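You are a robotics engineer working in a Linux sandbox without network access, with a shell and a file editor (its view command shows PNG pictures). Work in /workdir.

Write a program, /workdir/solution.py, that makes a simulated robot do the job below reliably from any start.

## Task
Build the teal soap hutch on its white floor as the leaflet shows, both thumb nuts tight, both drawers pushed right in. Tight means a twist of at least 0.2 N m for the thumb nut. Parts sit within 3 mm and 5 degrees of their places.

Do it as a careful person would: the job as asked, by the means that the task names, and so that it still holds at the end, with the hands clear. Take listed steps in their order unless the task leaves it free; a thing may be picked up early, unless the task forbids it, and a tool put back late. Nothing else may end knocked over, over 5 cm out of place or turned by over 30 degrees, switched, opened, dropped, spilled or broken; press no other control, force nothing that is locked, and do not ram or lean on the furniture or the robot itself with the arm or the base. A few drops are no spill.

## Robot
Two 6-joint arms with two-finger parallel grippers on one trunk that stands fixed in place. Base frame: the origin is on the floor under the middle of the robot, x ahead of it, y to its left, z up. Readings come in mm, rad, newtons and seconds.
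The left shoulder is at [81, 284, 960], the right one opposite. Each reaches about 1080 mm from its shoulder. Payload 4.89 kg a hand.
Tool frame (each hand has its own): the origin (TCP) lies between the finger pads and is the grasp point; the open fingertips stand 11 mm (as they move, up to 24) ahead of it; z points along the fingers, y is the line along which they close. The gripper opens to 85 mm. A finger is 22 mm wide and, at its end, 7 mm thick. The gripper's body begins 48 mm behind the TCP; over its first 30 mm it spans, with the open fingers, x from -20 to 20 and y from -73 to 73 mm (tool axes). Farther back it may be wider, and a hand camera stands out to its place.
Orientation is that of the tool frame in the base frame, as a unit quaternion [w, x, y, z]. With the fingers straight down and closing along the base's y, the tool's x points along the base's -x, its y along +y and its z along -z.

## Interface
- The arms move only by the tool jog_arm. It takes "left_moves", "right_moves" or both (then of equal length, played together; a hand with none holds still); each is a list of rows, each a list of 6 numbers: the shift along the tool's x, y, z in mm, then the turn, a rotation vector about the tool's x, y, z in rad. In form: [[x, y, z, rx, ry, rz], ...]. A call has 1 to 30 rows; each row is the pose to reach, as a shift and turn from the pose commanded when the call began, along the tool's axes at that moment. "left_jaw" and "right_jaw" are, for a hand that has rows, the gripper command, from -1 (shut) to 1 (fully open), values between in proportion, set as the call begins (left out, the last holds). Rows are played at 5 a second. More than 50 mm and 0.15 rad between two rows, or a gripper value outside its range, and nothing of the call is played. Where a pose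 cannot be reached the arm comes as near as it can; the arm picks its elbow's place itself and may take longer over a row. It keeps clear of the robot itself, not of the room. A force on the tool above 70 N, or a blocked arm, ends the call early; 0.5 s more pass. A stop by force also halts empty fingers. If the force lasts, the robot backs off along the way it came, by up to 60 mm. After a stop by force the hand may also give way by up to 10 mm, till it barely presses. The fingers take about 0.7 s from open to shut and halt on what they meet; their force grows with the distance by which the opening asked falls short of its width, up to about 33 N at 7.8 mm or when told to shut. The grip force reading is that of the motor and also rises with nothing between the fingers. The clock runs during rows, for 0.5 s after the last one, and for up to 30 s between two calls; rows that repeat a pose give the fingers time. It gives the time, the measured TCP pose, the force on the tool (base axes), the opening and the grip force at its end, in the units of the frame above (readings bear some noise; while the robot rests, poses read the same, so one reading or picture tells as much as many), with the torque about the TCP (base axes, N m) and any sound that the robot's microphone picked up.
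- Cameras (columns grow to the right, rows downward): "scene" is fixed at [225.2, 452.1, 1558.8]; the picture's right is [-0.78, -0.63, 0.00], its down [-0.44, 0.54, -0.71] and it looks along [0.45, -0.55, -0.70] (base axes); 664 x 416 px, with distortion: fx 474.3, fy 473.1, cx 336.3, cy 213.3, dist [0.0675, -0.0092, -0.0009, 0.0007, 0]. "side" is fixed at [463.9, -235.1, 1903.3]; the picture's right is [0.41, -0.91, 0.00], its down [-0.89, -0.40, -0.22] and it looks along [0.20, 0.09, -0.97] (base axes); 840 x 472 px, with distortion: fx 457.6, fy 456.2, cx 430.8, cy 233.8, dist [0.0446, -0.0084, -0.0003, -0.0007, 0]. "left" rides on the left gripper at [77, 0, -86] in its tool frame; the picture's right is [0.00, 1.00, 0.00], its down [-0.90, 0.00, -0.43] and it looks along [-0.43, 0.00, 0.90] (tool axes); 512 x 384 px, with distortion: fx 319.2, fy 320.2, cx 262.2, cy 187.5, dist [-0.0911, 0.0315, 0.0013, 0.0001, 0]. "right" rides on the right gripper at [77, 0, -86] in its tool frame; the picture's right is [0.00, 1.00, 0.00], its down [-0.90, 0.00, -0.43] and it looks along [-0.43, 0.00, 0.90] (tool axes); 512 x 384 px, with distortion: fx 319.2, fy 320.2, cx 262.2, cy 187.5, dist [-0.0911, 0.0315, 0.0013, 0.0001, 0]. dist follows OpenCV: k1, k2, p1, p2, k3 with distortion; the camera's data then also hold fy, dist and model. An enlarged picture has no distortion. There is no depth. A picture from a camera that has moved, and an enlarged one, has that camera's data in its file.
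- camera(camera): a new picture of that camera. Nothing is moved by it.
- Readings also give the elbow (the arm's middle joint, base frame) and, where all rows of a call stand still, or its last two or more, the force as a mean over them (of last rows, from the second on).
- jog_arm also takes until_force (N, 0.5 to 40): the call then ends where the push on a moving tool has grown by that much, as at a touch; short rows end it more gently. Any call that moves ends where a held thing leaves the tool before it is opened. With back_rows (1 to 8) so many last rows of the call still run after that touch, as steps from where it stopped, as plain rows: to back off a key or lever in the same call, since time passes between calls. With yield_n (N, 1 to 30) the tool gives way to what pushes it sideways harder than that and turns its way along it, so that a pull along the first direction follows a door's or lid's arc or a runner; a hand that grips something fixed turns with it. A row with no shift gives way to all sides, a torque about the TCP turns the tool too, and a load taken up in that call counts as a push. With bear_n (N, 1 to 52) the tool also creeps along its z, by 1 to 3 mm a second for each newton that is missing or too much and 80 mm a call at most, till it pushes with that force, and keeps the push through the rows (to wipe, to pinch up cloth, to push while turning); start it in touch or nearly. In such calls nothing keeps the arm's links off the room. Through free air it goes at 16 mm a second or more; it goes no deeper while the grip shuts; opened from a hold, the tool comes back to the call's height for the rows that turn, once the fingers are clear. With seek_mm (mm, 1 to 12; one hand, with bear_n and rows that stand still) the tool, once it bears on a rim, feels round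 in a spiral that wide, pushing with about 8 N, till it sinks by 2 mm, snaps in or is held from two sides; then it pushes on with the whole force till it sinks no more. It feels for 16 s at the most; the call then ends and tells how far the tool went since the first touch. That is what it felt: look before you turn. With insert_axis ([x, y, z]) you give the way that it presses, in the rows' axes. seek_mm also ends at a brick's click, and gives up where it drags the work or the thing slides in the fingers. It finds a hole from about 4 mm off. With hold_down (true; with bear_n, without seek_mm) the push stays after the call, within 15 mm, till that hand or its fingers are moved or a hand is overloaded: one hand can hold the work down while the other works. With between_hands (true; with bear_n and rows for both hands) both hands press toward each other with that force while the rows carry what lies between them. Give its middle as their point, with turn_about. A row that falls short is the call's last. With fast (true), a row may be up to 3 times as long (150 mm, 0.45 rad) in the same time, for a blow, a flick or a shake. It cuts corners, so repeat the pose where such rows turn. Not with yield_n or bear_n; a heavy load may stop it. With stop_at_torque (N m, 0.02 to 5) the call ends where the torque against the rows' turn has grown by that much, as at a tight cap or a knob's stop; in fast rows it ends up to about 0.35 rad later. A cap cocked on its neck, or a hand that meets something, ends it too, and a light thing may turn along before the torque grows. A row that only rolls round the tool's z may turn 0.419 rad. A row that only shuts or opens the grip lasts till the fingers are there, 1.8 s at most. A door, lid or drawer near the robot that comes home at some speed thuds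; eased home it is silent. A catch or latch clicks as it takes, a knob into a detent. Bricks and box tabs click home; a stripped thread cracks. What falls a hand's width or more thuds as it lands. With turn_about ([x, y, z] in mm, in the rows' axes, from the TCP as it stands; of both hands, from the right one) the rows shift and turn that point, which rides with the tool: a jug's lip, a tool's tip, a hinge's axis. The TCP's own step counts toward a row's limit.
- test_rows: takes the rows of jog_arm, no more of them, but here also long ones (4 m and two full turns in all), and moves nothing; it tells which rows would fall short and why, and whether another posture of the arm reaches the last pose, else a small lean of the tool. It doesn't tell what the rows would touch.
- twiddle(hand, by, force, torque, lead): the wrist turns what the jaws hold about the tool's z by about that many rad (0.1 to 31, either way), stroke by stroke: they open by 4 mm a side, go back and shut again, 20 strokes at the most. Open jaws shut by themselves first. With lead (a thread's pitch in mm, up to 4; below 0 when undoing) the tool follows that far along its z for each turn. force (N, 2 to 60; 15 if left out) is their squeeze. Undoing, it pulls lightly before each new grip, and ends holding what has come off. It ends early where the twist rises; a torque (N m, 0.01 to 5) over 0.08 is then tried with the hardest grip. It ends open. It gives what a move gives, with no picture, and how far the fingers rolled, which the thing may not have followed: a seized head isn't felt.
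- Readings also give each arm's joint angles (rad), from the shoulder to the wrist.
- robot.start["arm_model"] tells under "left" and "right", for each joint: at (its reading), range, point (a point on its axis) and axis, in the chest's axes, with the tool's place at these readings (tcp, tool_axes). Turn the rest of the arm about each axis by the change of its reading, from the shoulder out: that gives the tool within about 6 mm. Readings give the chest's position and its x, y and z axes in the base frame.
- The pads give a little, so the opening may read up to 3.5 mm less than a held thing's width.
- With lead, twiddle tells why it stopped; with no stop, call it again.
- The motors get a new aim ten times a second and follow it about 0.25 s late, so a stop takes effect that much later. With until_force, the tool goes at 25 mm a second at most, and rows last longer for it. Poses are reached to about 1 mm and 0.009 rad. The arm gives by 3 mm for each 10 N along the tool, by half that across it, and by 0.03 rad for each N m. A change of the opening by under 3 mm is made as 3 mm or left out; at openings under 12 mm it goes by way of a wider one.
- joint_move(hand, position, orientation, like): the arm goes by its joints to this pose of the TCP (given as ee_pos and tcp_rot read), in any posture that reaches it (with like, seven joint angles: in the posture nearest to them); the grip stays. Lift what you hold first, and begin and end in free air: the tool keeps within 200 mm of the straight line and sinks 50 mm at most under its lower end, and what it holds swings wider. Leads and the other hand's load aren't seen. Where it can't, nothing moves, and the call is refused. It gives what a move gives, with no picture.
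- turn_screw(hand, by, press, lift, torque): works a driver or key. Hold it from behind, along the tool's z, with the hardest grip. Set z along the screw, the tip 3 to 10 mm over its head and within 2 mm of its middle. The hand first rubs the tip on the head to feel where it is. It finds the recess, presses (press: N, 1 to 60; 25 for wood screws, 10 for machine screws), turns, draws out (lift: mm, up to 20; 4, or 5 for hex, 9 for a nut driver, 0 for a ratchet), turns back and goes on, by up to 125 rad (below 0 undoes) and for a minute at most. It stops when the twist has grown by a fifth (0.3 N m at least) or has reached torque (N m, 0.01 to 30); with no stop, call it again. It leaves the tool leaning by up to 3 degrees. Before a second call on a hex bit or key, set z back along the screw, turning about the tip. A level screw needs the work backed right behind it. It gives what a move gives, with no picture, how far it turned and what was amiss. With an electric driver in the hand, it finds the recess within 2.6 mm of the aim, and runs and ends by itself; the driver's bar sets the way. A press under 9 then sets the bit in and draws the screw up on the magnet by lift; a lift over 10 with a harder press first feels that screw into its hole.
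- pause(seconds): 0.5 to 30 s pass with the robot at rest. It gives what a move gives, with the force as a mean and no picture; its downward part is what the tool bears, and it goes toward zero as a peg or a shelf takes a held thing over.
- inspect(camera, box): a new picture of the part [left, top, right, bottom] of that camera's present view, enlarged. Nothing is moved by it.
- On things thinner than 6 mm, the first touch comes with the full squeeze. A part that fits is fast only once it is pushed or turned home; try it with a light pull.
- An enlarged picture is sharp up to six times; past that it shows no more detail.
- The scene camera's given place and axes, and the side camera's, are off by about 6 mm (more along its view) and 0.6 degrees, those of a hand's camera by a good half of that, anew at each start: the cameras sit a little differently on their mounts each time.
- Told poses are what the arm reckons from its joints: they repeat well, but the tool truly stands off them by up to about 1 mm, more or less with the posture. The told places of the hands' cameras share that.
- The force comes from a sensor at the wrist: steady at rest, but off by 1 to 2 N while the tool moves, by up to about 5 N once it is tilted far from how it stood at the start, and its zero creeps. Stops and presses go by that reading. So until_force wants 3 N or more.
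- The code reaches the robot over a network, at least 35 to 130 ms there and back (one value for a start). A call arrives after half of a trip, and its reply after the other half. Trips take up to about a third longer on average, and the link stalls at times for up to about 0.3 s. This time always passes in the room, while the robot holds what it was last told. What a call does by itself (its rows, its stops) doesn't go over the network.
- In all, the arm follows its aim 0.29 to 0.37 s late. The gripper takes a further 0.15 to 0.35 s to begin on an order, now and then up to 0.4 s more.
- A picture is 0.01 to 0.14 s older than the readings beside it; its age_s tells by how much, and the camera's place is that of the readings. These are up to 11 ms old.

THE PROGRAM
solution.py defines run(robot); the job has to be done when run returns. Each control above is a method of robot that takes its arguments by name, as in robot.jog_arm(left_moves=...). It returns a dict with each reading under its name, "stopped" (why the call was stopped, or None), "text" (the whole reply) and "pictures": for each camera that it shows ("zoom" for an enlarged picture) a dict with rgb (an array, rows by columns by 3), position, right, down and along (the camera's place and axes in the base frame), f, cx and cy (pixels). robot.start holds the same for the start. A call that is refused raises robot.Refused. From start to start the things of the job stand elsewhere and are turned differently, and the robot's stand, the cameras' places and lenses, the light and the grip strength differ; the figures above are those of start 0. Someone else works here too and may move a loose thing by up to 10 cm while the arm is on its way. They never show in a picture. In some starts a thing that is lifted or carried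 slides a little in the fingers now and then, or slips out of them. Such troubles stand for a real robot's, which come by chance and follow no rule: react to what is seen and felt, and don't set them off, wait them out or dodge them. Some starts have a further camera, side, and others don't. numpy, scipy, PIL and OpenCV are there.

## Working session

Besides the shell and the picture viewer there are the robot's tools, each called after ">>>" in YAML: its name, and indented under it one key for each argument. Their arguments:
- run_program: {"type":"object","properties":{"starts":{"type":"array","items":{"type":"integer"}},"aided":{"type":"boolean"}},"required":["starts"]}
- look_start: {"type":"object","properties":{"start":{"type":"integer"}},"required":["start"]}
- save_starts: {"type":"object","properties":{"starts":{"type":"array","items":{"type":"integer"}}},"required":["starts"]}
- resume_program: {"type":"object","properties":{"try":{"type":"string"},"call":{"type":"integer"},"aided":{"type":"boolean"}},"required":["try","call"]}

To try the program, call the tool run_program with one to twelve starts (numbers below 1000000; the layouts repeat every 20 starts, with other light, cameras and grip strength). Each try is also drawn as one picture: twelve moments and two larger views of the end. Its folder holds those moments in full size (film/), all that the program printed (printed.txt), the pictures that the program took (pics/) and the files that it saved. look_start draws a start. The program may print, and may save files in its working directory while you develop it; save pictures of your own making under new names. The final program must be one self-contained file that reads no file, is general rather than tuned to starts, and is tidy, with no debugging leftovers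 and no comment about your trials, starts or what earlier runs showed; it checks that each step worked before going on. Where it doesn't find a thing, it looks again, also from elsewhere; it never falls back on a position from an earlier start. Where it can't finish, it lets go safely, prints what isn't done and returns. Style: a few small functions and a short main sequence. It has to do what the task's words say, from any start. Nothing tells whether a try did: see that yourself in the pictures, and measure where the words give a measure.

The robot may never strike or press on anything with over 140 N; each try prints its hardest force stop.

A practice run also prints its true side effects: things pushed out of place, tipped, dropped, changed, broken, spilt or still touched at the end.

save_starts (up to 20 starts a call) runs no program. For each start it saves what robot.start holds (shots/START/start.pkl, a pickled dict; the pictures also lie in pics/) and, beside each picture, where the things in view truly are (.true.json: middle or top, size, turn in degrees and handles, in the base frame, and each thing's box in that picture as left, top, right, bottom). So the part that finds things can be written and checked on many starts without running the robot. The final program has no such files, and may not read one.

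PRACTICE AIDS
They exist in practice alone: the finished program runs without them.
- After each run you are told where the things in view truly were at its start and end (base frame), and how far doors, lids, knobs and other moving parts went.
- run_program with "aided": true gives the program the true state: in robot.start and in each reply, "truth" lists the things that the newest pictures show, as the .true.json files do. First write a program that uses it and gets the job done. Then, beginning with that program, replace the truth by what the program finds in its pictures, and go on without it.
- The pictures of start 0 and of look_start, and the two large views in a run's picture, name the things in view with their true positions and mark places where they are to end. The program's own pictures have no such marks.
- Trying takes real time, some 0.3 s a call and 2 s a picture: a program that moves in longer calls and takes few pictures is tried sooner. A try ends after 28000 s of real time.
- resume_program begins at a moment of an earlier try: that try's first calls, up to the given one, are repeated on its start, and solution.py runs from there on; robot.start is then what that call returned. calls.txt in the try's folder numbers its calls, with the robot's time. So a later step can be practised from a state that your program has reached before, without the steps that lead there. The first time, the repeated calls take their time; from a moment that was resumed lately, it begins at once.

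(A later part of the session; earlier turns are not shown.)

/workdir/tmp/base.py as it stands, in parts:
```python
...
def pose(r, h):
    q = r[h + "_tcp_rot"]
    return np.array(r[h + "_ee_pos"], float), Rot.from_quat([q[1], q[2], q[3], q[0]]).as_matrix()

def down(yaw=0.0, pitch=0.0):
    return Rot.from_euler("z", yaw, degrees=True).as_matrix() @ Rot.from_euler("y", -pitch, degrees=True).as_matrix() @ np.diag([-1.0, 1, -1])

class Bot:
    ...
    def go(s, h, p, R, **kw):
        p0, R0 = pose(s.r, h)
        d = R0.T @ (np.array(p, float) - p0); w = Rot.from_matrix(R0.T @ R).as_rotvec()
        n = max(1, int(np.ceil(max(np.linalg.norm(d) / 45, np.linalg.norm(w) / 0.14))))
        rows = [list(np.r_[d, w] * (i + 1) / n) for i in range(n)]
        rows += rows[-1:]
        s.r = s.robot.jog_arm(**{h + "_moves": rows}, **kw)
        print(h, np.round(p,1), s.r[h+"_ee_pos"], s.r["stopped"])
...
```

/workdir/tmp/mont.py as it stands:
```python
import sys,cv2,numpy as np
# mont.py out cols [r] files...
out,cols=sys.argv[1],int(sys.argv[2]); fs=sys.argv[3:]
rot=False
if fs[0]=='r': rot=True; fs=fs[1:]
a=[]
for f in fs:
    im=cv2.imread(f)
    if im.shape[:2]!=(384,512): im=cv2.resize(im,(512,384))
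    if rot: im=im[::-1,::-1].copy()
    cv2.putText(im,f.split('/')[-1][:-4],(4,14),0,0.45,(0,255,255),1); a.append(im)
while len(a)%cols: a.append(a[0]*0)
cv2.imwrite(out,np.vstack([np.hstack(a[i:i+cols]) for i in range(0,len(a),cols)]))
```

View /workdir/tmp/m1.png

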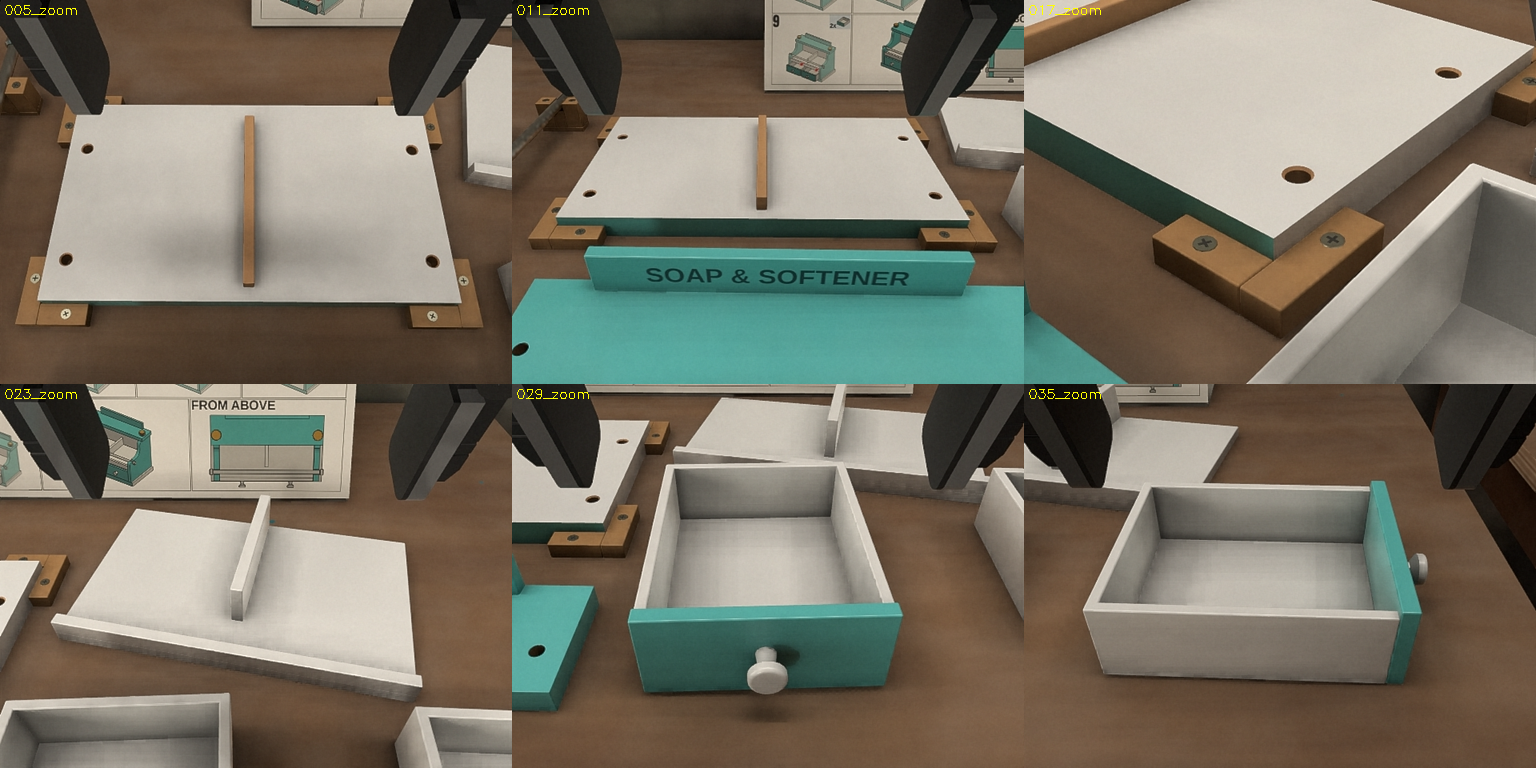

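View /workdir/tmp/m2.png

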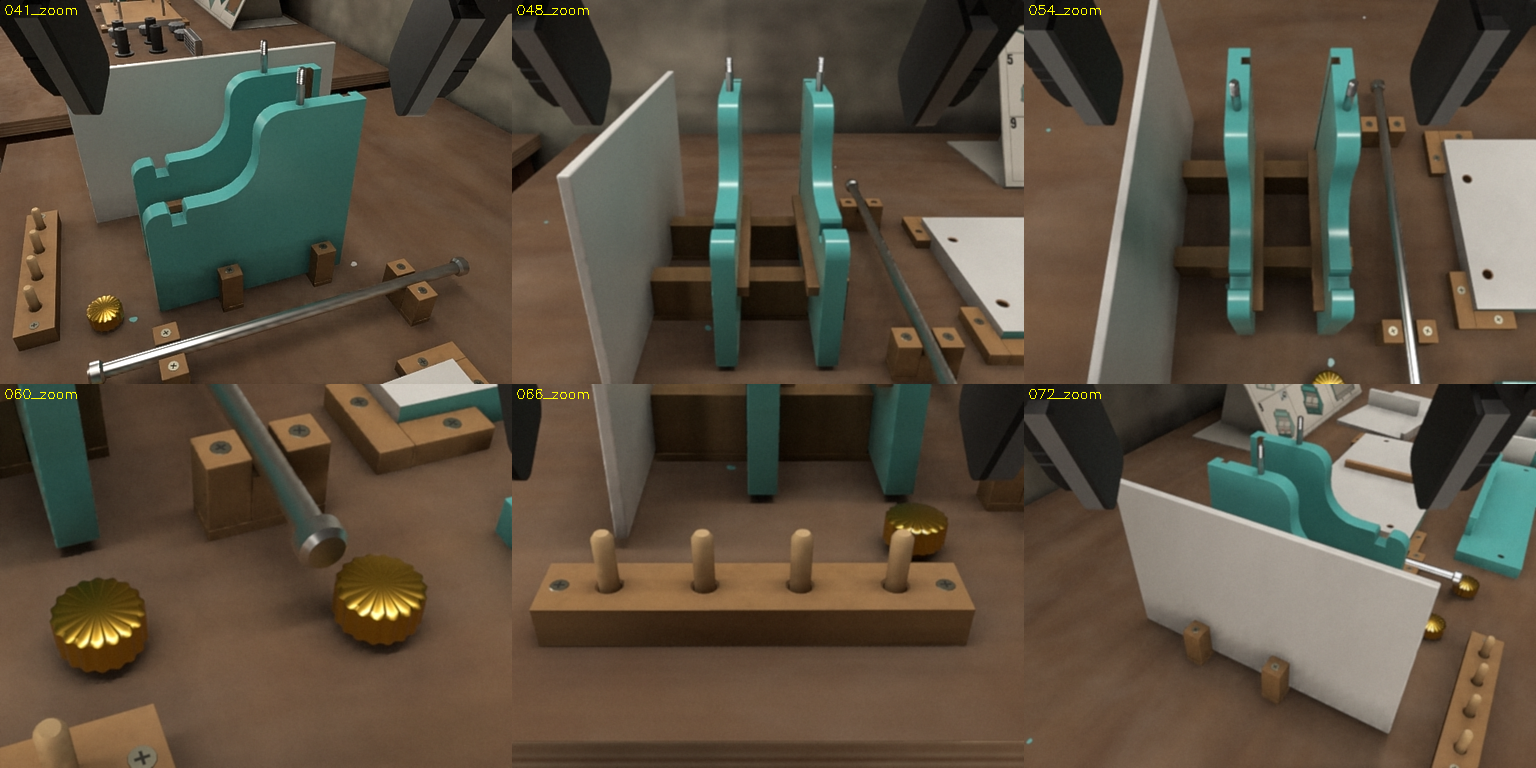

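```bash
cd /workdir; cat > tmp/geo.py <<'E'
import json,numpy as np,cv2
np.set_printoptions(precision=1,suppress=True)
def load(run,name):
    d=json.load(open(f'/workdir/runs/{run}/pics/{name}.json')); d={k:(np.array(v) if isinstance(v,list) else v) for k,v in d.items()}
    d['rgb']=cv2.imread(f'/workdir/runs/{run}/pics/{name}.png')[:,:,::-1].copy(); return d
def ray(d,x,y):
    x%=512;y%=384
    u,v=511-x,383-y
    r=d['along']+d['right']*(u-d['cx'])/d['f']+d['down']*(v-d['cy'])/d['f']
    return d['position'],r/np.linalg.norm(r)
def on(d,x,y,ax,val):
    c,r=ray(d,x,y); return c+r*(val-c[ax])/r[ax]
def tri(*obs):
    A=np.zeros((3,3));b=np.zeros(3)
    for d,x,y in obs:
        c,r=ray(d,x,y);P=np.eye(3)-np.outer(r,r);A+=P;b+=P@c
    return np.linalg.solve(A,b)
E
cat > tmp/a.py <<'E'
from geo import *
L=lambda n:load('005_start0',n+'_zoom')
a,b,c,sh,d1,d2,k1,k2,k3,n1,dw,k4=[L(n) for n in '005 011 017 023 029 035 041 048 054 060 066 072'.split()]
print({k:v for k,v in a.items() if k!='rgb'})
print('corners',tri((a,38,300),(b,556,218)),tri((a,461,303),(b,970,220),(c,1273,238)))
for p,q in [((66,259),(589,193)),((87,149),(622,137)),((411,150),(902,138)),((432,261),(935,195))]: print('hole',tri((a,*p),(b,*q)))
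print('guide',tri((a,248,283),(b,762,198)),tri((a,250,116),(b,763,116)))
print('cheekR')
for p in [(160,311),(143,220),(152,208),(171,206),(173,221),(187,218),(187,204),(225,190),(248,160),(258,130),(285,110),(366,96),(340,262)]: print(p,on(k1,*p,1,142.5))
print('stud',on(k1,302,68,1,150),on(k1,301,102,1,150),tri((k1,302,68),(k2,821,59),(k3,1352,83)),tri((k1,263,42),(k2,729,59),(k3,1234,84)))
print('top back',[on(k3,*p,2,914) for p in [(1229,48),(1251,48),(1242,57),(1251,57),(1242,64),(1331,48),(1353,48),(1340,57),(1340,64)]])
print('ledge',[on(k2,*p,0,755) for p in [(739,295),(749,295),(749,287),(807,287),(819,295)]], tri((k2,749,287),(k3,1263,308)))
print('shelf',[on(sh,*p,2,752) for p in [(136,509),(405,543)]],[on(sh,*p,2,740) for p in [(56,636),(416,700)]],[on(sh,*p,2,782) for p in [(231,587),(243,589),(270,496),(259,495)]])
print('dowel',[on(dw,*p,2,779) for p in [(602,534),(702,534),(802,534),(903,534)]],[on(dw,*p,0,650) for p in [(609,586),(704,586),(559,584),(945,584)]],on(dw,537,646,2,740),on(dw,968,646,2,740))
E
cd tmp; python3 a.py
```

```text
{'position': array([ 710.2, -128.1, 1058.5]), 'right': array([ 0.,  1., -0.]), 'down': array([ 0.9, -0. ,  0.4]), 'along': array([ 0.4, -0. , -0.9]), 'f': 428.1, 'cx': 265.7, 'cy': 192.5, 'age_s': 0.032}
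corners [769.2  16.  755.9] [ 766.6 -278.5  757.9]
hole [798.1   1.3 757.4]
hole [890.6   0.5 757.1]
hole [ 889.8 -264.5  756.9]
hole [ 796.5 -264.1  757.3]
guide [ 778.3 -131.1  767.4] [ 916.1 -133.   767. ]
cheekR
(160, 311) [749.5 142.5 749.2]
(143, 220) [749.1 142.5 844.1]
(152, 208) [756.4 142.5 852.6]
(171, 206) [769.2 142.5 850.9]
(173, 221) [769.3 142.5 837.6]
(187, 218) [779.4 142.5 837.6]
(187, 204) [780.4 142.5 849.8]
(225, 190) [808.5 142.5 855. ]
(248, 160) [825.9 142.5 876.2]
(258, 130) [833.  142.5 898. ]
(285, 110) [852.1 142.5 909.4]
(366, 96) [914.3 142.5 910.3]
(340, 262) [915.9 142.5 748.5]
stud [866.3 150.  933.7] [867.5 150.  909.8] [866.1 151.1 933. ] [865.9 220.2 932.2]
top back [array([909.5, 226.7, 914. ]), array([909.5, 212. , 914. ]), array([901.7, 217.8, 914. ]), array([901.7, 211.9, 914. ]), array([895.8, 217.6, 914. ]), array([909.5, 158.7, 914. ]), array([909.6, 144.1, 914. ]), array([901.8, 153.3, 914. ]), array([895.9, 153.7, 914. ])]
ledge [array([755. , 211.1, 800.2]), array([755. , 204.5, 800.2]), array([755. , 204.5, 806.6]), array([755. , 167.1, 806.6]), array([755. , 158.9, 800.1])] [759.2 204.5 803.3]
shelf [array([1014.1, -347.3,  752. ]), array([ 966.4, -587.2,  752. ])] [array([ 875.4, -312.3,  740. ]), array([ 825.2, -560.6,  740. ])] [array([ 885.3, -440.5,  782. ]), array([ 883.5, -448.6,  782. ]), array([ 992.3, -470.9,  782. ]), array([ 993.7, -461.6,  782. ])]
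dowel [array([649.2, 278. , 779. ]), array([649.2, 242.9, 779. ]), array([649.2, 207.9, 779. ]), array([649.2, 172.4, 779. ])] [array([650. , 278.8, 755.9]), array([650. , 243.4, 755.9]), array([650. , 297.3, 756.8]), array([650. , 153.7, 756.9])] [634.4 304.3 740. ] [634.5 146.2 740. ]
```

```bash
cd /workdir; cat tmp/base.py > solution.py; cat >> solution.py <<'E'
import time
def run(robot):
    b = Bot(robot)
    p0,R0=pose(robot.start,"right")
    for p,R in [([887,-265,975],down()),([887,5,975],down()),([937,-215,975],down()),([937,-215,975],down(0,20)),([920,-286,975],down()),([930,-286,975],down()),([940,-286,975],down())]:
        d = R0.T @ (np.array(p, float) - p0); w = Rot.from_matrix(R0.T @ R).as_rotvec()
        print(p, robot.test_rows(right_moves=[list(np.r_[d,w])])["text"])
    def show(r): print(r["t"], r["right_ee_pos"], r["right_tcp_rot"], r["right_ft_force"], r["right_ft_torque"],r["right_opening"],r["right_gripper_force"])
    show(robot.start)
    show(robot.jog_arm(right_moves=[[-45*i,20*i,0,0,0,0] for i in range(1,5)]))
    for i in range(3): show(robot.pause(seconds=0.5))
    for i in range(4): show(robot.jog_arm(right_moves=[[-0.5,0.5,0.5,0,0,0]]))
    for i in range(4): show(robot.jog_arm(right_moves=[[0.5,-0.5,-0.5,0,0,0]]))
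    for j in (0.5,0,-0.3,-0.6,-0.8,-1,1):
        show(robot.jog_arm(right_moves=[[0,0,0,0,0,0]],right_jaw=j))
        robot.camera(camera="right")
    show(robot.jog_arm(right_moves=[[0,0,0,0,0.14*i,0] for i in range(1,8)]))
    for i in range(2): show(robot.pause(seconds=0.5))
    show(robot.jog_arm(right_moves=[[0,0,0,0.14*i,0,0] for i in range(1,8)]))
    for i in range(2): show(robot.pause(seconds=0.5))
E
```

```text
(no output)
```

>>> run_program:
  starts: [0]

```text
start 0: the program ran to its end; ended at 28 s after 39 calls; force stops 0; side effects: none; picture: runs/006_start0/film.png
truly, at the start (base frame, mm): hutch dowel middle [650.0, 279.0, 762.0], turned -90.0 degrees; hutch dowel middle [650.0, 243.0, 762.0], turned -90.0 degrees; hutch dowel middle [650.0, 207.0, 762.0], turned -90.0 degrees; hutch dowel middle [650.0, 171.0, 762.0], turned -90.0 degrees; left cheek middle [830.0, 216.0, 840.0], turned -90.0 degrees; right cheek middle [830.0, 154.0, 840.0], turned -90.0 degrees; back panel middle [835.0, 285.0, 826.0], turned 0.0 degrees; divided shelf middle [920.0, -451.0, 761.0], turned -101.0 degrees; token drawer middle [712.0, -386.0, 765.0], turned -87.0 degrees; token drawer middle [730.0, -624.0, 765.0], turned -2.0 degrees; gallery rod middle [845.0, 85.0, 769.0], turned 0.0 degrees; hutch roof middle [669.0, -140.0, 761.0], turned -91.0 degrees; thumb nut middle [684.0, 69.0, 748.0], turned -171.0 degrees; thumb nut middle [703.0, 151.0, 748.0], turned 168.0 degrees
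truly, at the end (base frame, mm): hutch dowel middle [650.0, 279.0, 762.0], turned -90.0 degrees; hutch dowel middle [650.0, 243.0, 762.0], turned -90.0 degrees; hutch dowel middle [650.0, 207.0, 762.0], turned -90.0 degrees; hutch dowel middle [650.0, 171.0, 762.0], turned -90.0 degrees; left cheek middle [830.0, 216.0, 840.0], turned -90.0 degrees; right cheek middle [830.0, 154.0, 840.0], turned -90.0 degrees; back panel middle [835.0, 285.0, 826.0], turned 0.0 degrees; divided shelf middle [920.0, -451.0, 761.0], turned -101.0 degrees; token drawer middle [712.0, -386.0, 765.0], turned -87.0 degrees; token drawer middle [730.0, -624.0, 765.0], turned -2.0 degrees; gallery rod middle [845.0, 85.0, 769.0], turned 0.0 degrees; hutch roof middle [669.0, -140.0, 761.0], turned -91.0 degrees; thumb nut middle [684.0, 69.0, 748.0], turned -171.0 degrees; thumb nut middle [703.0, 151.0, 748.0], turned 168.0 degrees; hutch floor middle [850.0, -130.0, 755.0], turned -90.0 degrees
.1
1.8 [740.5, -187.6, 1080.6] [-0.002, 0.0, 1.0, -0.001] [0.4, -0.2, 0.0] [0.02, 0.08, 0.02] 85.1 0.1
2.8 [740.7, -188.0, 1080.3] [0.0, 0.001, 1.0, 0.0] [0.3, -0.4, -0.5] [0.05, 0.05, 0.04] 85.1 0.1
3.9 [740.6, -188.0, 1080.3] [0.0, 0.001, 1.0, 0.0] [0.2, -0.4, -0.5] [0.04, 0.05, 0.03] 85.1 0.1
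4.9 [740.6, -188.0, 1080.3] [0.0, 0.001, 1.0, 0.0] [0.2, -0.4, -0.8] [0.05, 0.04, 0.03] 85.1 0.0
5.8 [741.4, -187.4, 1080.4] [0.0, 0.001, 1.0, 0.0] [-0.2, -0.7, -0.2] [0.09, -0.02, 0.03] 85.1 0.1
6.6 [741.4, -187.3, 1079.1] [0.0, 0.001, 1.0, 0.0] [-0.2, -0.4, -0.2] [0.04, 0.0, 0.02] 85.1 0.1
7.5 [742.4, -186.7, 1079.2] [0.0, 0.001, 1.0, 0.0] [-0.1, 0.2, 0.3] [-0.03, 0.01, 0.01] 85.1 0.1
8.3 [743.3, -186.1, 1078.4] [0.0, 0.001, 1.0, 0.0] [0.4, -0.3, 0.4] [0.03, 0.05, 0.02] 85.1 0.1
9.2 [742.6, -186.8, 1079.3] [0.0, 0.001, 1.0, 0.0] [0.6, 0.1, -0.4] [-0.03, 0.07, 0.0] 85.1 0.0
10.0 [741.5, -187.3, 1079.3] [0.0, 0.001, 1.0, 0.0] [0.6, 0.9, -0.3] [-0.11, 0.06, -0.01] 85.1 0.0
10.8 [741.7, -187.3, 1080.3] [0.0, 0.001, 1.0, 0.0] [0.4, 1.1, -0.9] [-0.16, 0.03, 0.01] 85.1 0.0
11.7 [740.9, -188.0, 1080.5] [0.0, 0.001, 1.0, 0.0] [0.8, 0.7, -0.7] [-0.12, 0.08, 0.01] 85.1 0.0
13.0 [741.0, -187.9, 1080.4] [0.0, 0.001, 1.0, 0.0] [0.8, 0.6, -1.3] [-0.09, 0.08, 0.02] 64.5 0.0
14.5 [741.0, -187.9, 1080.4] [0.0, 0.001, 1.0, 0.0] [0.9, 0.4, -1.1] [-0.06, 0.09, 0.02] 42.5 0.1
15.8 [741.0, -187.9, 1080.4] [0.0, 0.001, 1.0, 0.0] [0.7, 0.8, -0.8] [-0.13, 0.07, 0.02] 30.4 0.1
17.1 [741.0, -187.9, 1080.4] [0.0, 0.001, 1.0, 0.0] [0.8, 0.5, -1.2] [-0.09, 0.08, 0.02] 17.2 0.0
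18.4 [741.0, -187.9, 1080.4] [0.0, 0.001, 1.0, 0.0] [0.6, 0.9, -0.7] [-0.14, 0.05, 0.02] 8.8 0.1
19.7 [741.0, -187.9, 1080.4] [0.0, 0.001, 1.0, 0.0] [0.7, 0.4, -1.1] [-0.08, 0.06, 0.02] 0.0 26.2
21.6 [741.0, -187.9, 1080.4] [0.0, 0.001, 1.0, 0.0] [0.7, 0.9, -1.2] [-0.14, 0.07, 0.02] 84.7 0.0
23.2 [740.5, -188.5, 1080.3] [-0.232, 0.0, 0.973, -0.001] [-0.2, -0.7, -0.3] [0.05, -0.03, -0.02] 84.7 0.1
24.2 [739.7, -188.6, 1080.3] [-0.233, 0.0, 0.973, -0.001] [0.0, -0.6, -0.5] [0.03, 0.01, -0.03] 84.7 0.1
25.3 [739.7, -188.6, 1080.3] [-0.233, 0.0, 0.973, -0.001] [0.0, 0.0, -0.4] [-0.04, 0.0, 0.01] 84.7 0.0
26.1 [738.9, -189.3, 1079.1] [-0.232, -0.005, 0.973, -0.016] [0.2, -0.6, -0.9] [0.01, 0.03, -0.03] 84.7 0.1
27.3 [738.8, -188.8, 1079.2] [-0.232, -0.005, 0.973, -0.016] [0.0, -0.4, -0.4] [-0.01, -0.03, -0.03] 84.7 0.0
28.4 [738.8, -188.8, 1079.3] [-0.232, -0.005, 0.973, -0.016] [0.3, -0.4, -0.2] [0.01, 0.01, -0.04] 84.7 0.1
```

```bash
cd /workdir; head -c 3500 runs/006_start0/printed.txt | head -24; tail -8 runs/006_start0/calls.txt; python3 tmp/mont.py tmp/m1.png 3 r $(ls runs/006_start0/pics/*right.png | tail -7 | head -6)
```

```text
[887, -265, 975] every row is in reach
[887, 5, 975] right hand would fall short: row 1 (row 1: joint 3 at its end (1 is at the shoulder); short by 50.0 mm and 0.0 rad; no clear posture reaches the last pose from here; it does with the tool turned by [0.367, -0.367, 0.0] rad about the base axes)
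[937, -215, 975] right hand would fall short: row 1 (row 1: joint 3 at its end (1 is at the shoulder); short by 14.0 mm and 0.0 rad; no clear posture reaches the last pose from here; it does with the tool turned by [0.367, -0.367, 0.0] rad about the base axes)
[937, -215, 975] every row is in reach
[920, -286, 975] every row is in reach
[930, -286, 975] every row is in reach
[940, -286, 975] right hand would fall short: row 1 (row 1: joint 3 at its end (1 is at the shoulder); short by 4.0 mm and 0.0 rad; no clear posture reaches the last pose from here; it does with the tool turned by [0.0, -0.262, 0.0] rad about the base axes)
0.0 [560.8, -268.5, 1080.8] [0.0, 0.001, 1.0, 0.0] [0.0, 0.0, 0.0] [0.0, 0.0, 0.0] 85.1 0.1
1.8 [740.5, -187.6, 1080.6] [-0.002, 0.0, 1.0, -0.001] [0.4, -0.2, 0.0] [0.02, 0.08, 0.02] 85.1 0.1
2.8 [740.7, -188.0, 1080.3] [0.0, 0.001, 1.0, 0.0] [0.3, -0.4, -0.5] [0.05, 0.05, 0.04] 85.1 0.1
3.9 [740.6, -188.0, 1080.3] [0.0, 0.001, 1.0, 0.0] [0.2, -0.4, -0.5] [0.04, 0.05, 0.03] 85.1 0.1
4.9 [740.6, -188.0, 1080.3] [0.0, 0.001, 1.0, 0.0] [0.2, -0.4, -0.8] [0.05, 0.04, 0.03] 85.1 0.0
5.8 [741.4, -187.4, 1080.4] [0.0, 0.001, 1.0, 0.0] [-0.2, -0.7, -0.2] [0.09, -0.02, 0.03] 85.1 0.1
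6.6 [741.4, -187.3, 1079.1] [0.0, 0.001, 1.0, 0.0] [-0.2, -0.4, -0.2] [0.04, 0.0, 0.02] 85.1 0.1
7.5 [742.4, -186.7, 1079.2] [0.0, 0.001, 1.0, 0.0] [-0.1, 0.2, 0.3] [-0.03, 0.01, 0.01] 85.1 0.1
8.3 [743.3, -186.1, 1078.4] [0.0, 0.001, 1.0, 0.0] [0.4, -0.3, 0.4] [0.03, 0.05, 0.02] 85.1 0.1
9.2 [742.6, -186.8, 1079.3] [0.0, 0.001, 1.0, 0.0] [0.6, 0.1, -0.4] [-0.03, 0.07, 0.0] 85.1 0.0
10.0 [741.5, -187.3, 1079.3] [0.0, 0.001, 1.0, 0.0] [0.6, 0.9, -0.3] [-0.11, 0.06, -0.01] 85.1 0.0
10.8 [741.7, -187.3, 1080.3] [0.0, 0.001, 1.0, 0.0] [0.4, 1.1, -0.9] [-0.16, 0.03, 0.01] 85.1 0.0
11.7 [740.9, -188.0, 1080.5] [0.0, 0.001, 1.0, 0.0] [0.8, 0.7, -0.7] [-0.12, 0.08, 0.01] 85.1 0.0
13.0 [741.0, -187.9, 1080.4] [0.0, 0.001, 1.0, 0.0] [0.8, 0.6, -1.3] [-0.09, 0.08, 0.02] 64.5 0.0
14.5 [741.0, -187.9, 1080.4] [0.0, 0.001, 1.0, 0.0] [0.9, 0.4, -1.1] [-0.06, 0.09, 0.02] 42.5 0.1
15.8 [741.0, -187.9, 1080.4] [0.0, 0.001, 1.0, 0.0] [0.7, 0.8, -0.8] [-0.13, 0.07, 0.02] 30.4 0.1
17.1 [741.0, -187.9, 1080.4] [0.0, 0.001, 1.0, 0.0] [0.8, 0.5, -1.2] [-0.09, 0.08, 0.02] 17.2 0.0
32 21.6 s jog_arm
33 21.6 s camera
34 23.2 s jog_arm
35 24.2 s pause
36 25.3 s pause
37 26.1 s jog_arm
38 27.3 s pause
39 28.4 s pause
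```

View /workdir/tmp/m1.png

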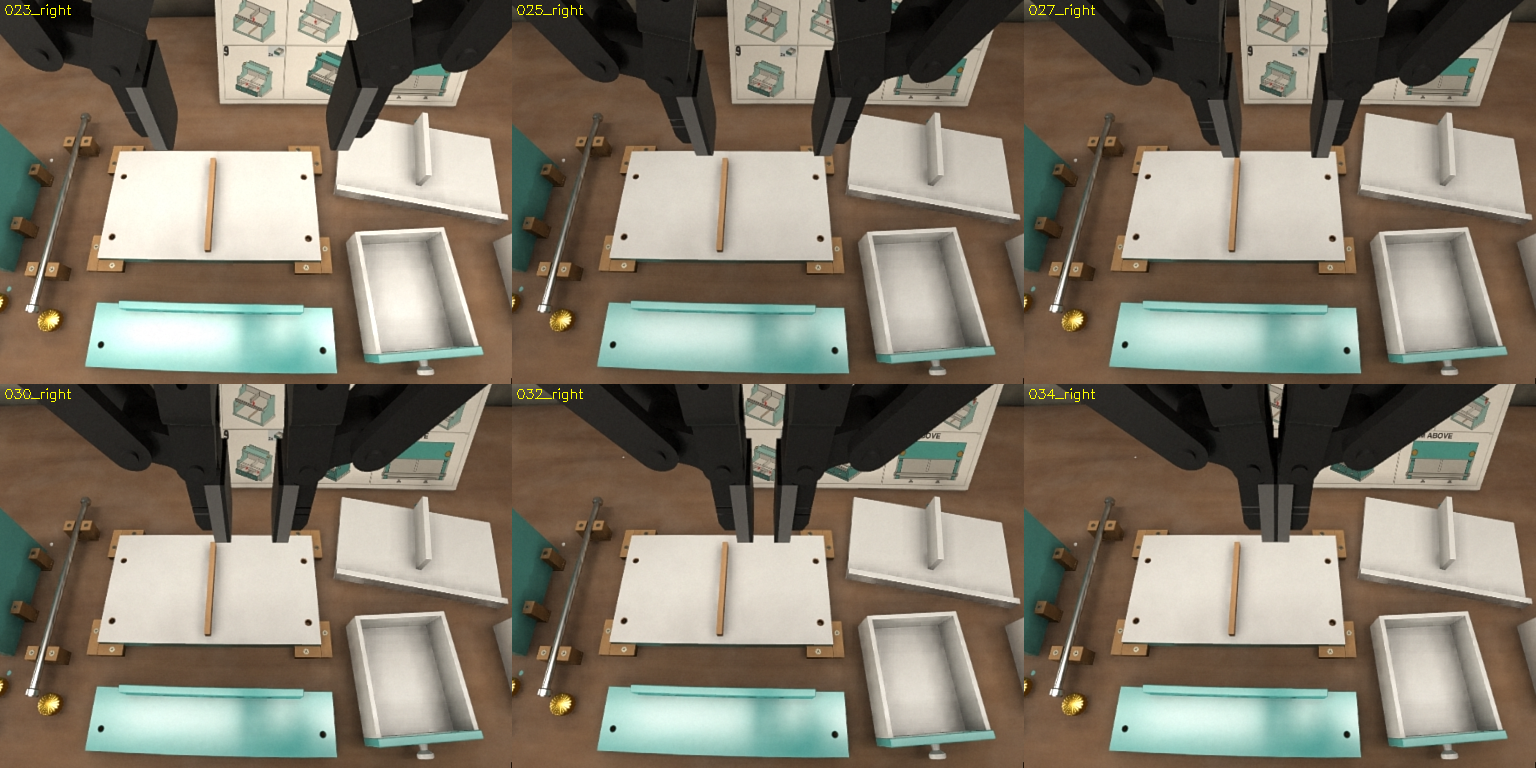

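```bash
cd /workdir; cat tmp/base.py > solution.py; cat >> solution.py <<'E'
def run(robot):
    b = Bot(robot)
    b.go("left",[600,60,1000],down()); 
    robot.jog_arm(left_moves=[[0]*6],left_jaw=-0.3)
    def look(t,d,yaw,pitch,z):
        R = down(yaw, pitch - 25.5)
        cam = np.array(t, float) - d * (R @ [-0.431, 0, 0.902])
        b.go("right",cam - R @ [77, 0, -86],R)
        robot.inspect(camera="right", box=[int(v) for v in (256-256/z,150-150/z,256+256/z,150+234/z)])
    look([600,60,1100],380,90,85,1.2)
    b.go("left",[600,60,1000],down(90))
    robot.inspect(camera="right", box=[0,0,512,384])
    b.r=robot.jog_arm(left_moves=[[0]*6],left_jaw=-0.85)
    robot.inspect(camera="right", box=[128,20,384,212])
    b.r=robot.jog_arm(left_moves=[[0]*6],left_jaw=1)
    robot.inspect(camera="right", box=[128,20,384,212])
    b.go("left",[600,60,1000],down(0))
    robot.inspect(camera="right", box=[128,20,384,212])
    print(b.r["text"])
E
```

```text
(no output)
```

>>> run_program:
  starts: [0]

```text
start 0: the program ran to its end; ended at 18 s after 12 calls; force stops 0; side effects: none; picture: runs/007_start0/film.png
truly, at the start (base frame, mm): hutch dowel middle [650.0, 279.0, 762.0], turned -90.0 degrees; hutch dowel middle [650.0, 243.0, 762.0], turned -90.0 degrees; hutch dowel middle [650.0, 207.0, 762.0], turned -90.0 degrees; hutch dowel middle [650.0, 171.0, 762.0], turned -90.0 degrees; left cheek middle [830.0, 216.0, 840.0], turned -90.0 degrees; right cheek middle [830.0, 154.0, 840.0], turned -90.0 degrees; back panel middle [835.0, 285.0, 826.0], turned 0.0 degrees; divided shelf middle [920.0, -451.0, 761.0], turned -101.0 degrees; token drawer middle [712.0, -386.0, 765.0], turned -87.0 degrees; token drawer middle [730.0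, -624.0, 765.0], turned -2.0 degrees; gallery rod middle [845.0, 85.0, 769.0], turned 0.0 degrees; hutch roof middle [669.0, -140.0, 761.0], turned -91.0 degrees; thumb nut middle [684.0, 69.0, 748.0], turned -171.0 degrees; thumb nut middle [703.0, 151.0, 748.0], turned 168.0 degrees
truly, at the end (base frame, mm): hutch dowel middle [650.0, 279.0, 762.0], turned -90.0 degrees; hutch dowel middle [650.0, 243.0, 762.0], turned -90.0 degrees; hutch dowel middle [650.0, 207.0, 762.0], turned -90.0 degrees; hutch dowel middle [650.0, 171.0, 762.0], turned -90.0 degrees; left cheek middle [830.0, 216.0, 840.0], turned -90.0 degrees; right cheek middle [830.0, 154.0, 840.0], turned -90.0 degrees; back panel middle [835.0, 285.0, 826.0], turned 0.0 degrees; divided shelf middle [920.0, -451.0, 761.0], turned -101.0 degrees; token drawer middle [712.0, -386.0, 765.0], turned -87.0 degrees; token drawer middle [730.0, -624.0, 765.0], turned -2.0 degrees; gallery rod middle [845.0, 85.0, 769.0], turned 0.0 degrees; hutch roof middle [669.0, -140.0, 761.0], turned -91.0 degrees; thumb nut middle [684.0, 69.0, 748.0], turned -171.0 degrees; thumb nut middle [703.0, 151.0, 748.0], turned 168.0 degrees; hutch floor middle [850.0, -130.0, 755.0], turned -90.0 degrees
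left [ 600   60 1000] [599.5, 59.9, 1000.1] None
right [ 600.  -205.3 1155.5] [600.4, -205.1, 1155.7] None
left [ 600   60 1000] [599.6, 60.0, 999.9] None
left [ 600   60 1000] [600.3, 60.5, 999.8] None
t: 18.0
left_ee_pos: [600.3, 60.5, 999.8]
left_tcp_rot: [0.0, -0.002, 1.0, 0.0]
left_ft_force: [0.0, -0.2, -0.2]
left_ft_torque: [0.03, 0.0, 0.01]
left_opening: 85.1
left_gripper_force: 0.0
left_joint angles: [0.379, 0.384, 0.0, 1.477, 1.861, 1.571, 0.382]
left_elbow: [204.9, 354.8, 1354.1]
right_ee_pos: [600.3, -205.0, 1155.7]
right_tcp_rot: [-0.353, 0.613, -0.613, -0.351]
right_ft_force: [1.5, -1.2, -1.7]
right_ft_torque: [0.35, 0.13, 0.24]
right_opening: 85.1
right_gripper_force: 0.0
right_joint angles: [-0.239, 0.103, 0.0, 1.641, 1.361, 0.576, -2.021]
right_elbow: [104.0, -424.1, 1382.9]
left joints allow a turn about the tool's z of: [3.316, -2.618]
chest position: [-0.1, -0.1, 960.1]
chest axes: [[1.0, 0.0, 0.0], [0.0, 1.0, 0.0], [0.0, 0.0, 1.0]]
```

```bash
cd /workdir; d=$(ls -d runs/* | tail -1); python3 tmp/mont.py tmp/m1.png 3 r $d/pics/*zoom.png; cat $d/pics/*zoom.json | head -c 900
```

```text
{"position": [600.1, -316.6, 1132.3], "right": [-1.0, 0.0001, -0.0052], "down": [-0.0052, 0.0852, 0.9963], "along": [0.0005, 0.9964, -0.0852], "f": 362.2, "cx": 264.4, "cy": 195.7, "age_s": 0.041}{"position": [600.0, -316.6, 1132.2], "right": [-1.0, 0.0004, -0.0043], "down": [-0.0042, 0.0853, 0.9963], "along": [0.0008, 0.9963, -0.0853], "f": 298.8, "cx": 262.3, "cy": 188.2, "age_s": 0.051}{"position": [600.0, -316.6, 1132.2], "right": [-1.0, 0.0004, -0.0043], "down": [-0.0043, 0.0854, 0.9963], "along": [0.0008, 0.9963, -0.0854], "f": 614.6, "cx": 268.6, "cy": 335.5, "age_s": 0.022}{"position": [600.1, -316.6, 1132.2], "right": [-1.0, 0.0004, -0.0043], "down": [-0.0043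, 0.0854, 0.9963], "along": [0.0008, 0.9963, -0.0854], "f": 614.6, "cx": 268.6, "cy": 335.5, "age_s": 0.029}{"position": [600.0, -316.6, 1132.2], "right": [-1.0, 0.0004, -0.0043], "down": [-0.0042, 0.0854, 0.9963], "along": 
```

View /workdir/tmp/m1.png

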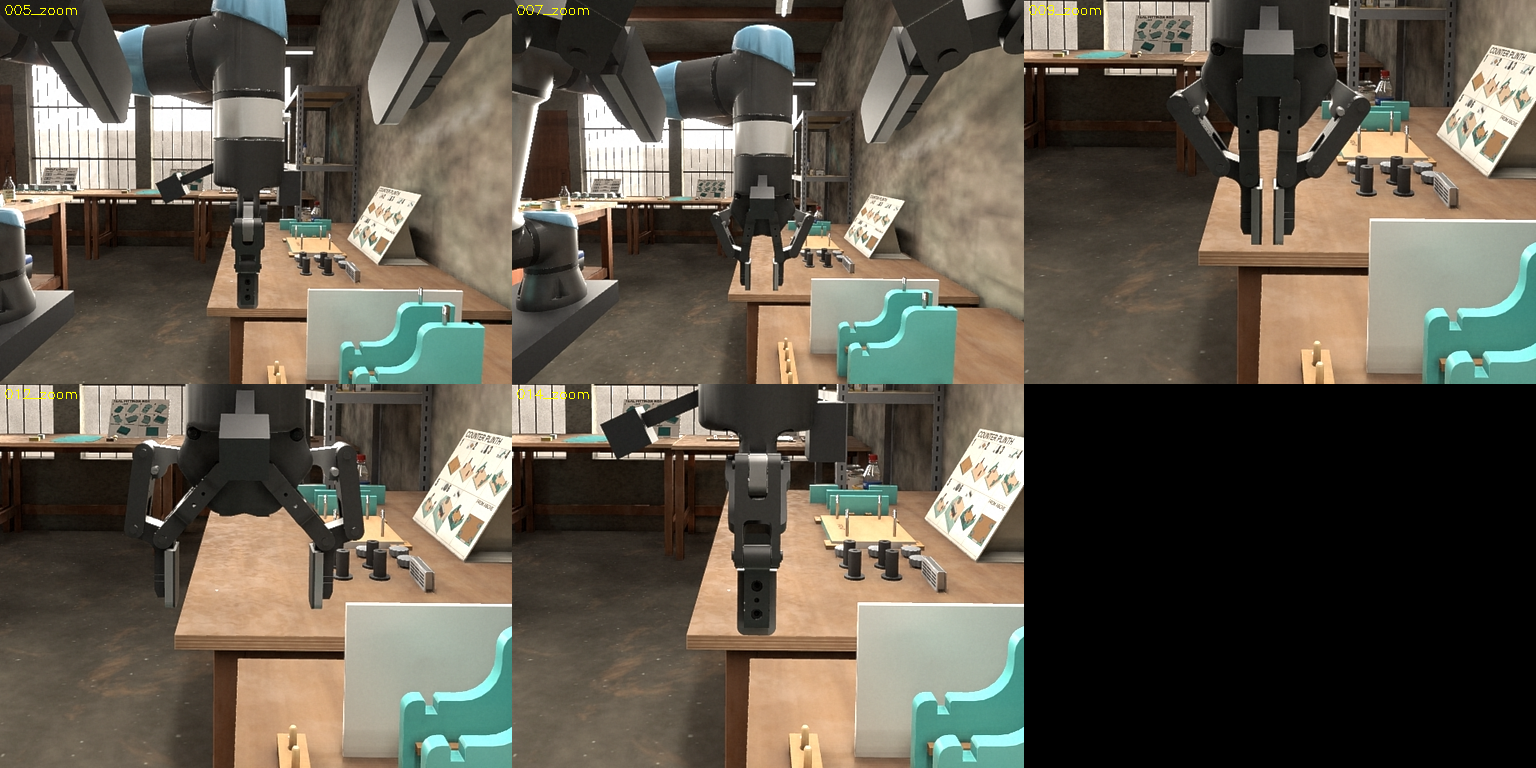

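```bash
cd /workdir; cat > tmp/a.py <<'E'
from geo import *
L=lambda n:load('007_start0',n+'_zoom')
a,b,c,d,e=[L(n) for n in '005 007 009 012 014'.split()]
def t(im,x,y,yy=60): 
    p=on(im,x,y,1,yy); return np.array([600-p[0],1000-p[2]])
print('side cam',[t(e,*p,48) for p in [(600,420),(641,403),(658,440),(617,458),(700,392)]])
print('cable',[t(e,*p,48) for p in [(808,403),(846,403),(846,461),(808,461)]])
print('body',[t(e,*p) for p in [(699,415),(815,400),(720,428)]],[t(a,*p) for p in [(215,140),(282,140),(215,100),(213,20),(285,20),(250,0),(135,60),(180,28),(180,95)]])
print('link',[t(e,*p,0) for p in [(728,480),(790,480),(735,550),(783,550)]],[t(e,*p,10) for p in [(738,600),(776,600),(757,635)]])
print('open',[t(d,*p,48) for p in [(178,608),(165,608),(155,595),(153,548),(125,528),(133,450),(150,442),(240,516),(186,430),(178,543)]])
print('closed',[t(c,*p,48) for p in [(1262,245),(1252,245),(1241,232),(1240,185),(1213,178),(1167,105),(1190,83),(1262,178),(1270,130)]])
E
cd tmp; python3 a.py
cd ..; cat tmp/base.py > solution.py; cat >> solution.py <<'E'
def run(robot):
    import json
    b = Bot(robot)
    T={}
    def note(r):
        for t in r.get("truth",[]): T[(t["name"],tuple(t["centre"]))]=t
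    note(robot.start)
    def snap(h,z=1.0):
        r=robot.inspect(camera=h, box=[int(v) for v in (256-256/z,188-188/z,256+256/z,188+196/z)]); note(r)
        r=dict(r["pictures"]["zoom"]); r["hand"]=h; r["read"]={k:v for k,v in b.r.items() if k not in("pictures","truth","text","arm_model")}; shots.append(r)
    shots=[]
    b.go("right",[613,-560,1162],down(0,12)); b.go("left",[613,30,1162],down(0,12)); snap("right"); snap("left")
    b.go("left",[613,330,1162],down(0,12)); b.go("right",[613,-260,1162],down(0,12)); snap("right"); snap("left")
    f=[np.array(k[1]) for k in T if k[0]=="back panel"][0]+[15,-415,0]; f[2]=758
    def view(h,t,d,yaw,pitch,z=1.0):
        R = down(yaw, pitch - 25.5)
        cam = np.array(t, float) - d * (R @ [-0.431, 0, 0.902])
        b.go(h,cam - R @ [77, 0, -86],R); snap(h,z)
    for yaw,pitch,d in ((0,30,380),(70,40,380),(-60,40,380)): view("right",f,d,yaw,pitch,1.3)
    for k in sorted(T):
        if k[0] in("divided shelf","token drawer","hutch roof"): view("right",k[1],330,0,35,1.3)
    b.go("right",[613,-560,1162],down(0,12))
    for yaw,pitch,d in ((0,50,450),(-70,50,450),(30,55,450)): view("left",f+[0,0,10],d,yaw,pitch,1.5)
    view("left",f+[-200,355,10],330,0,35,2)
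    view("left",f+[-30,320,80],400,-30,45,1.2)
    import pickle; pickle.dump((shots,list(T.values()),f),open("shots.pkl","wb"))
E
sed -i 's/^        print(h, np.round.*$//' solution.py
```

```text
side cam [array([  91.5, -107.4]), array([  67. , -117.6]), array([ 57.2, -95.6]), array([ 81.7, -84.7]), array([  32. , -124.3])]
cable [array([ -32., -118.]), array([ -54.5, -118.1]), array([-55.1, -83.5]), array([-32.4, -83.4])]
body [array([  33.7, -109.9]), array([ -37.3, -119.4]), array([  20.9, -102. ])] [array([  32.6, -148.9]), array([ -36.6, -149.3]), array([  32.5, -189.5]), array([  34.3, -268.5]), array([ -38. , -268.8]), array([  -2.7, -288. ]), array([ 113.4, -228.9]), array([  67.5, -260.5]), array([  68.2, -194.3])]
link [array([ 13.4, -79.7]), array([-18.9, -79.8]), array([  9.7, -42.5]), array([-15.6, -42.6])] [array([  8.3, -11.8]), array([-12.5, -11.9]), array([-2.2,  7.9])]
open [array([38.4,  7.4]), array([46.4,  7.4]), array([52.4, -0.7]), array([ 53.4, -30. ]), array([ 70.2, -42.2]), array([ 64.9, -89.6]), array([ 54.7, -94.4]), array([  0.8, -49.8]), array([  33.2, -101.7]), array([ 38.3, -33.1])]
closed [array([ 1.9, 20.4]), array([ 8. , 20.5]), array([14.7, 12.3]), array([ 15.4, -17.1]), array([ 31.7, -21.4]), array([ 59.2, -66.1]), array([ 45.3, -79.4]), array([  2. , -21.5]), array([ -2.7, -51.1])]
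```

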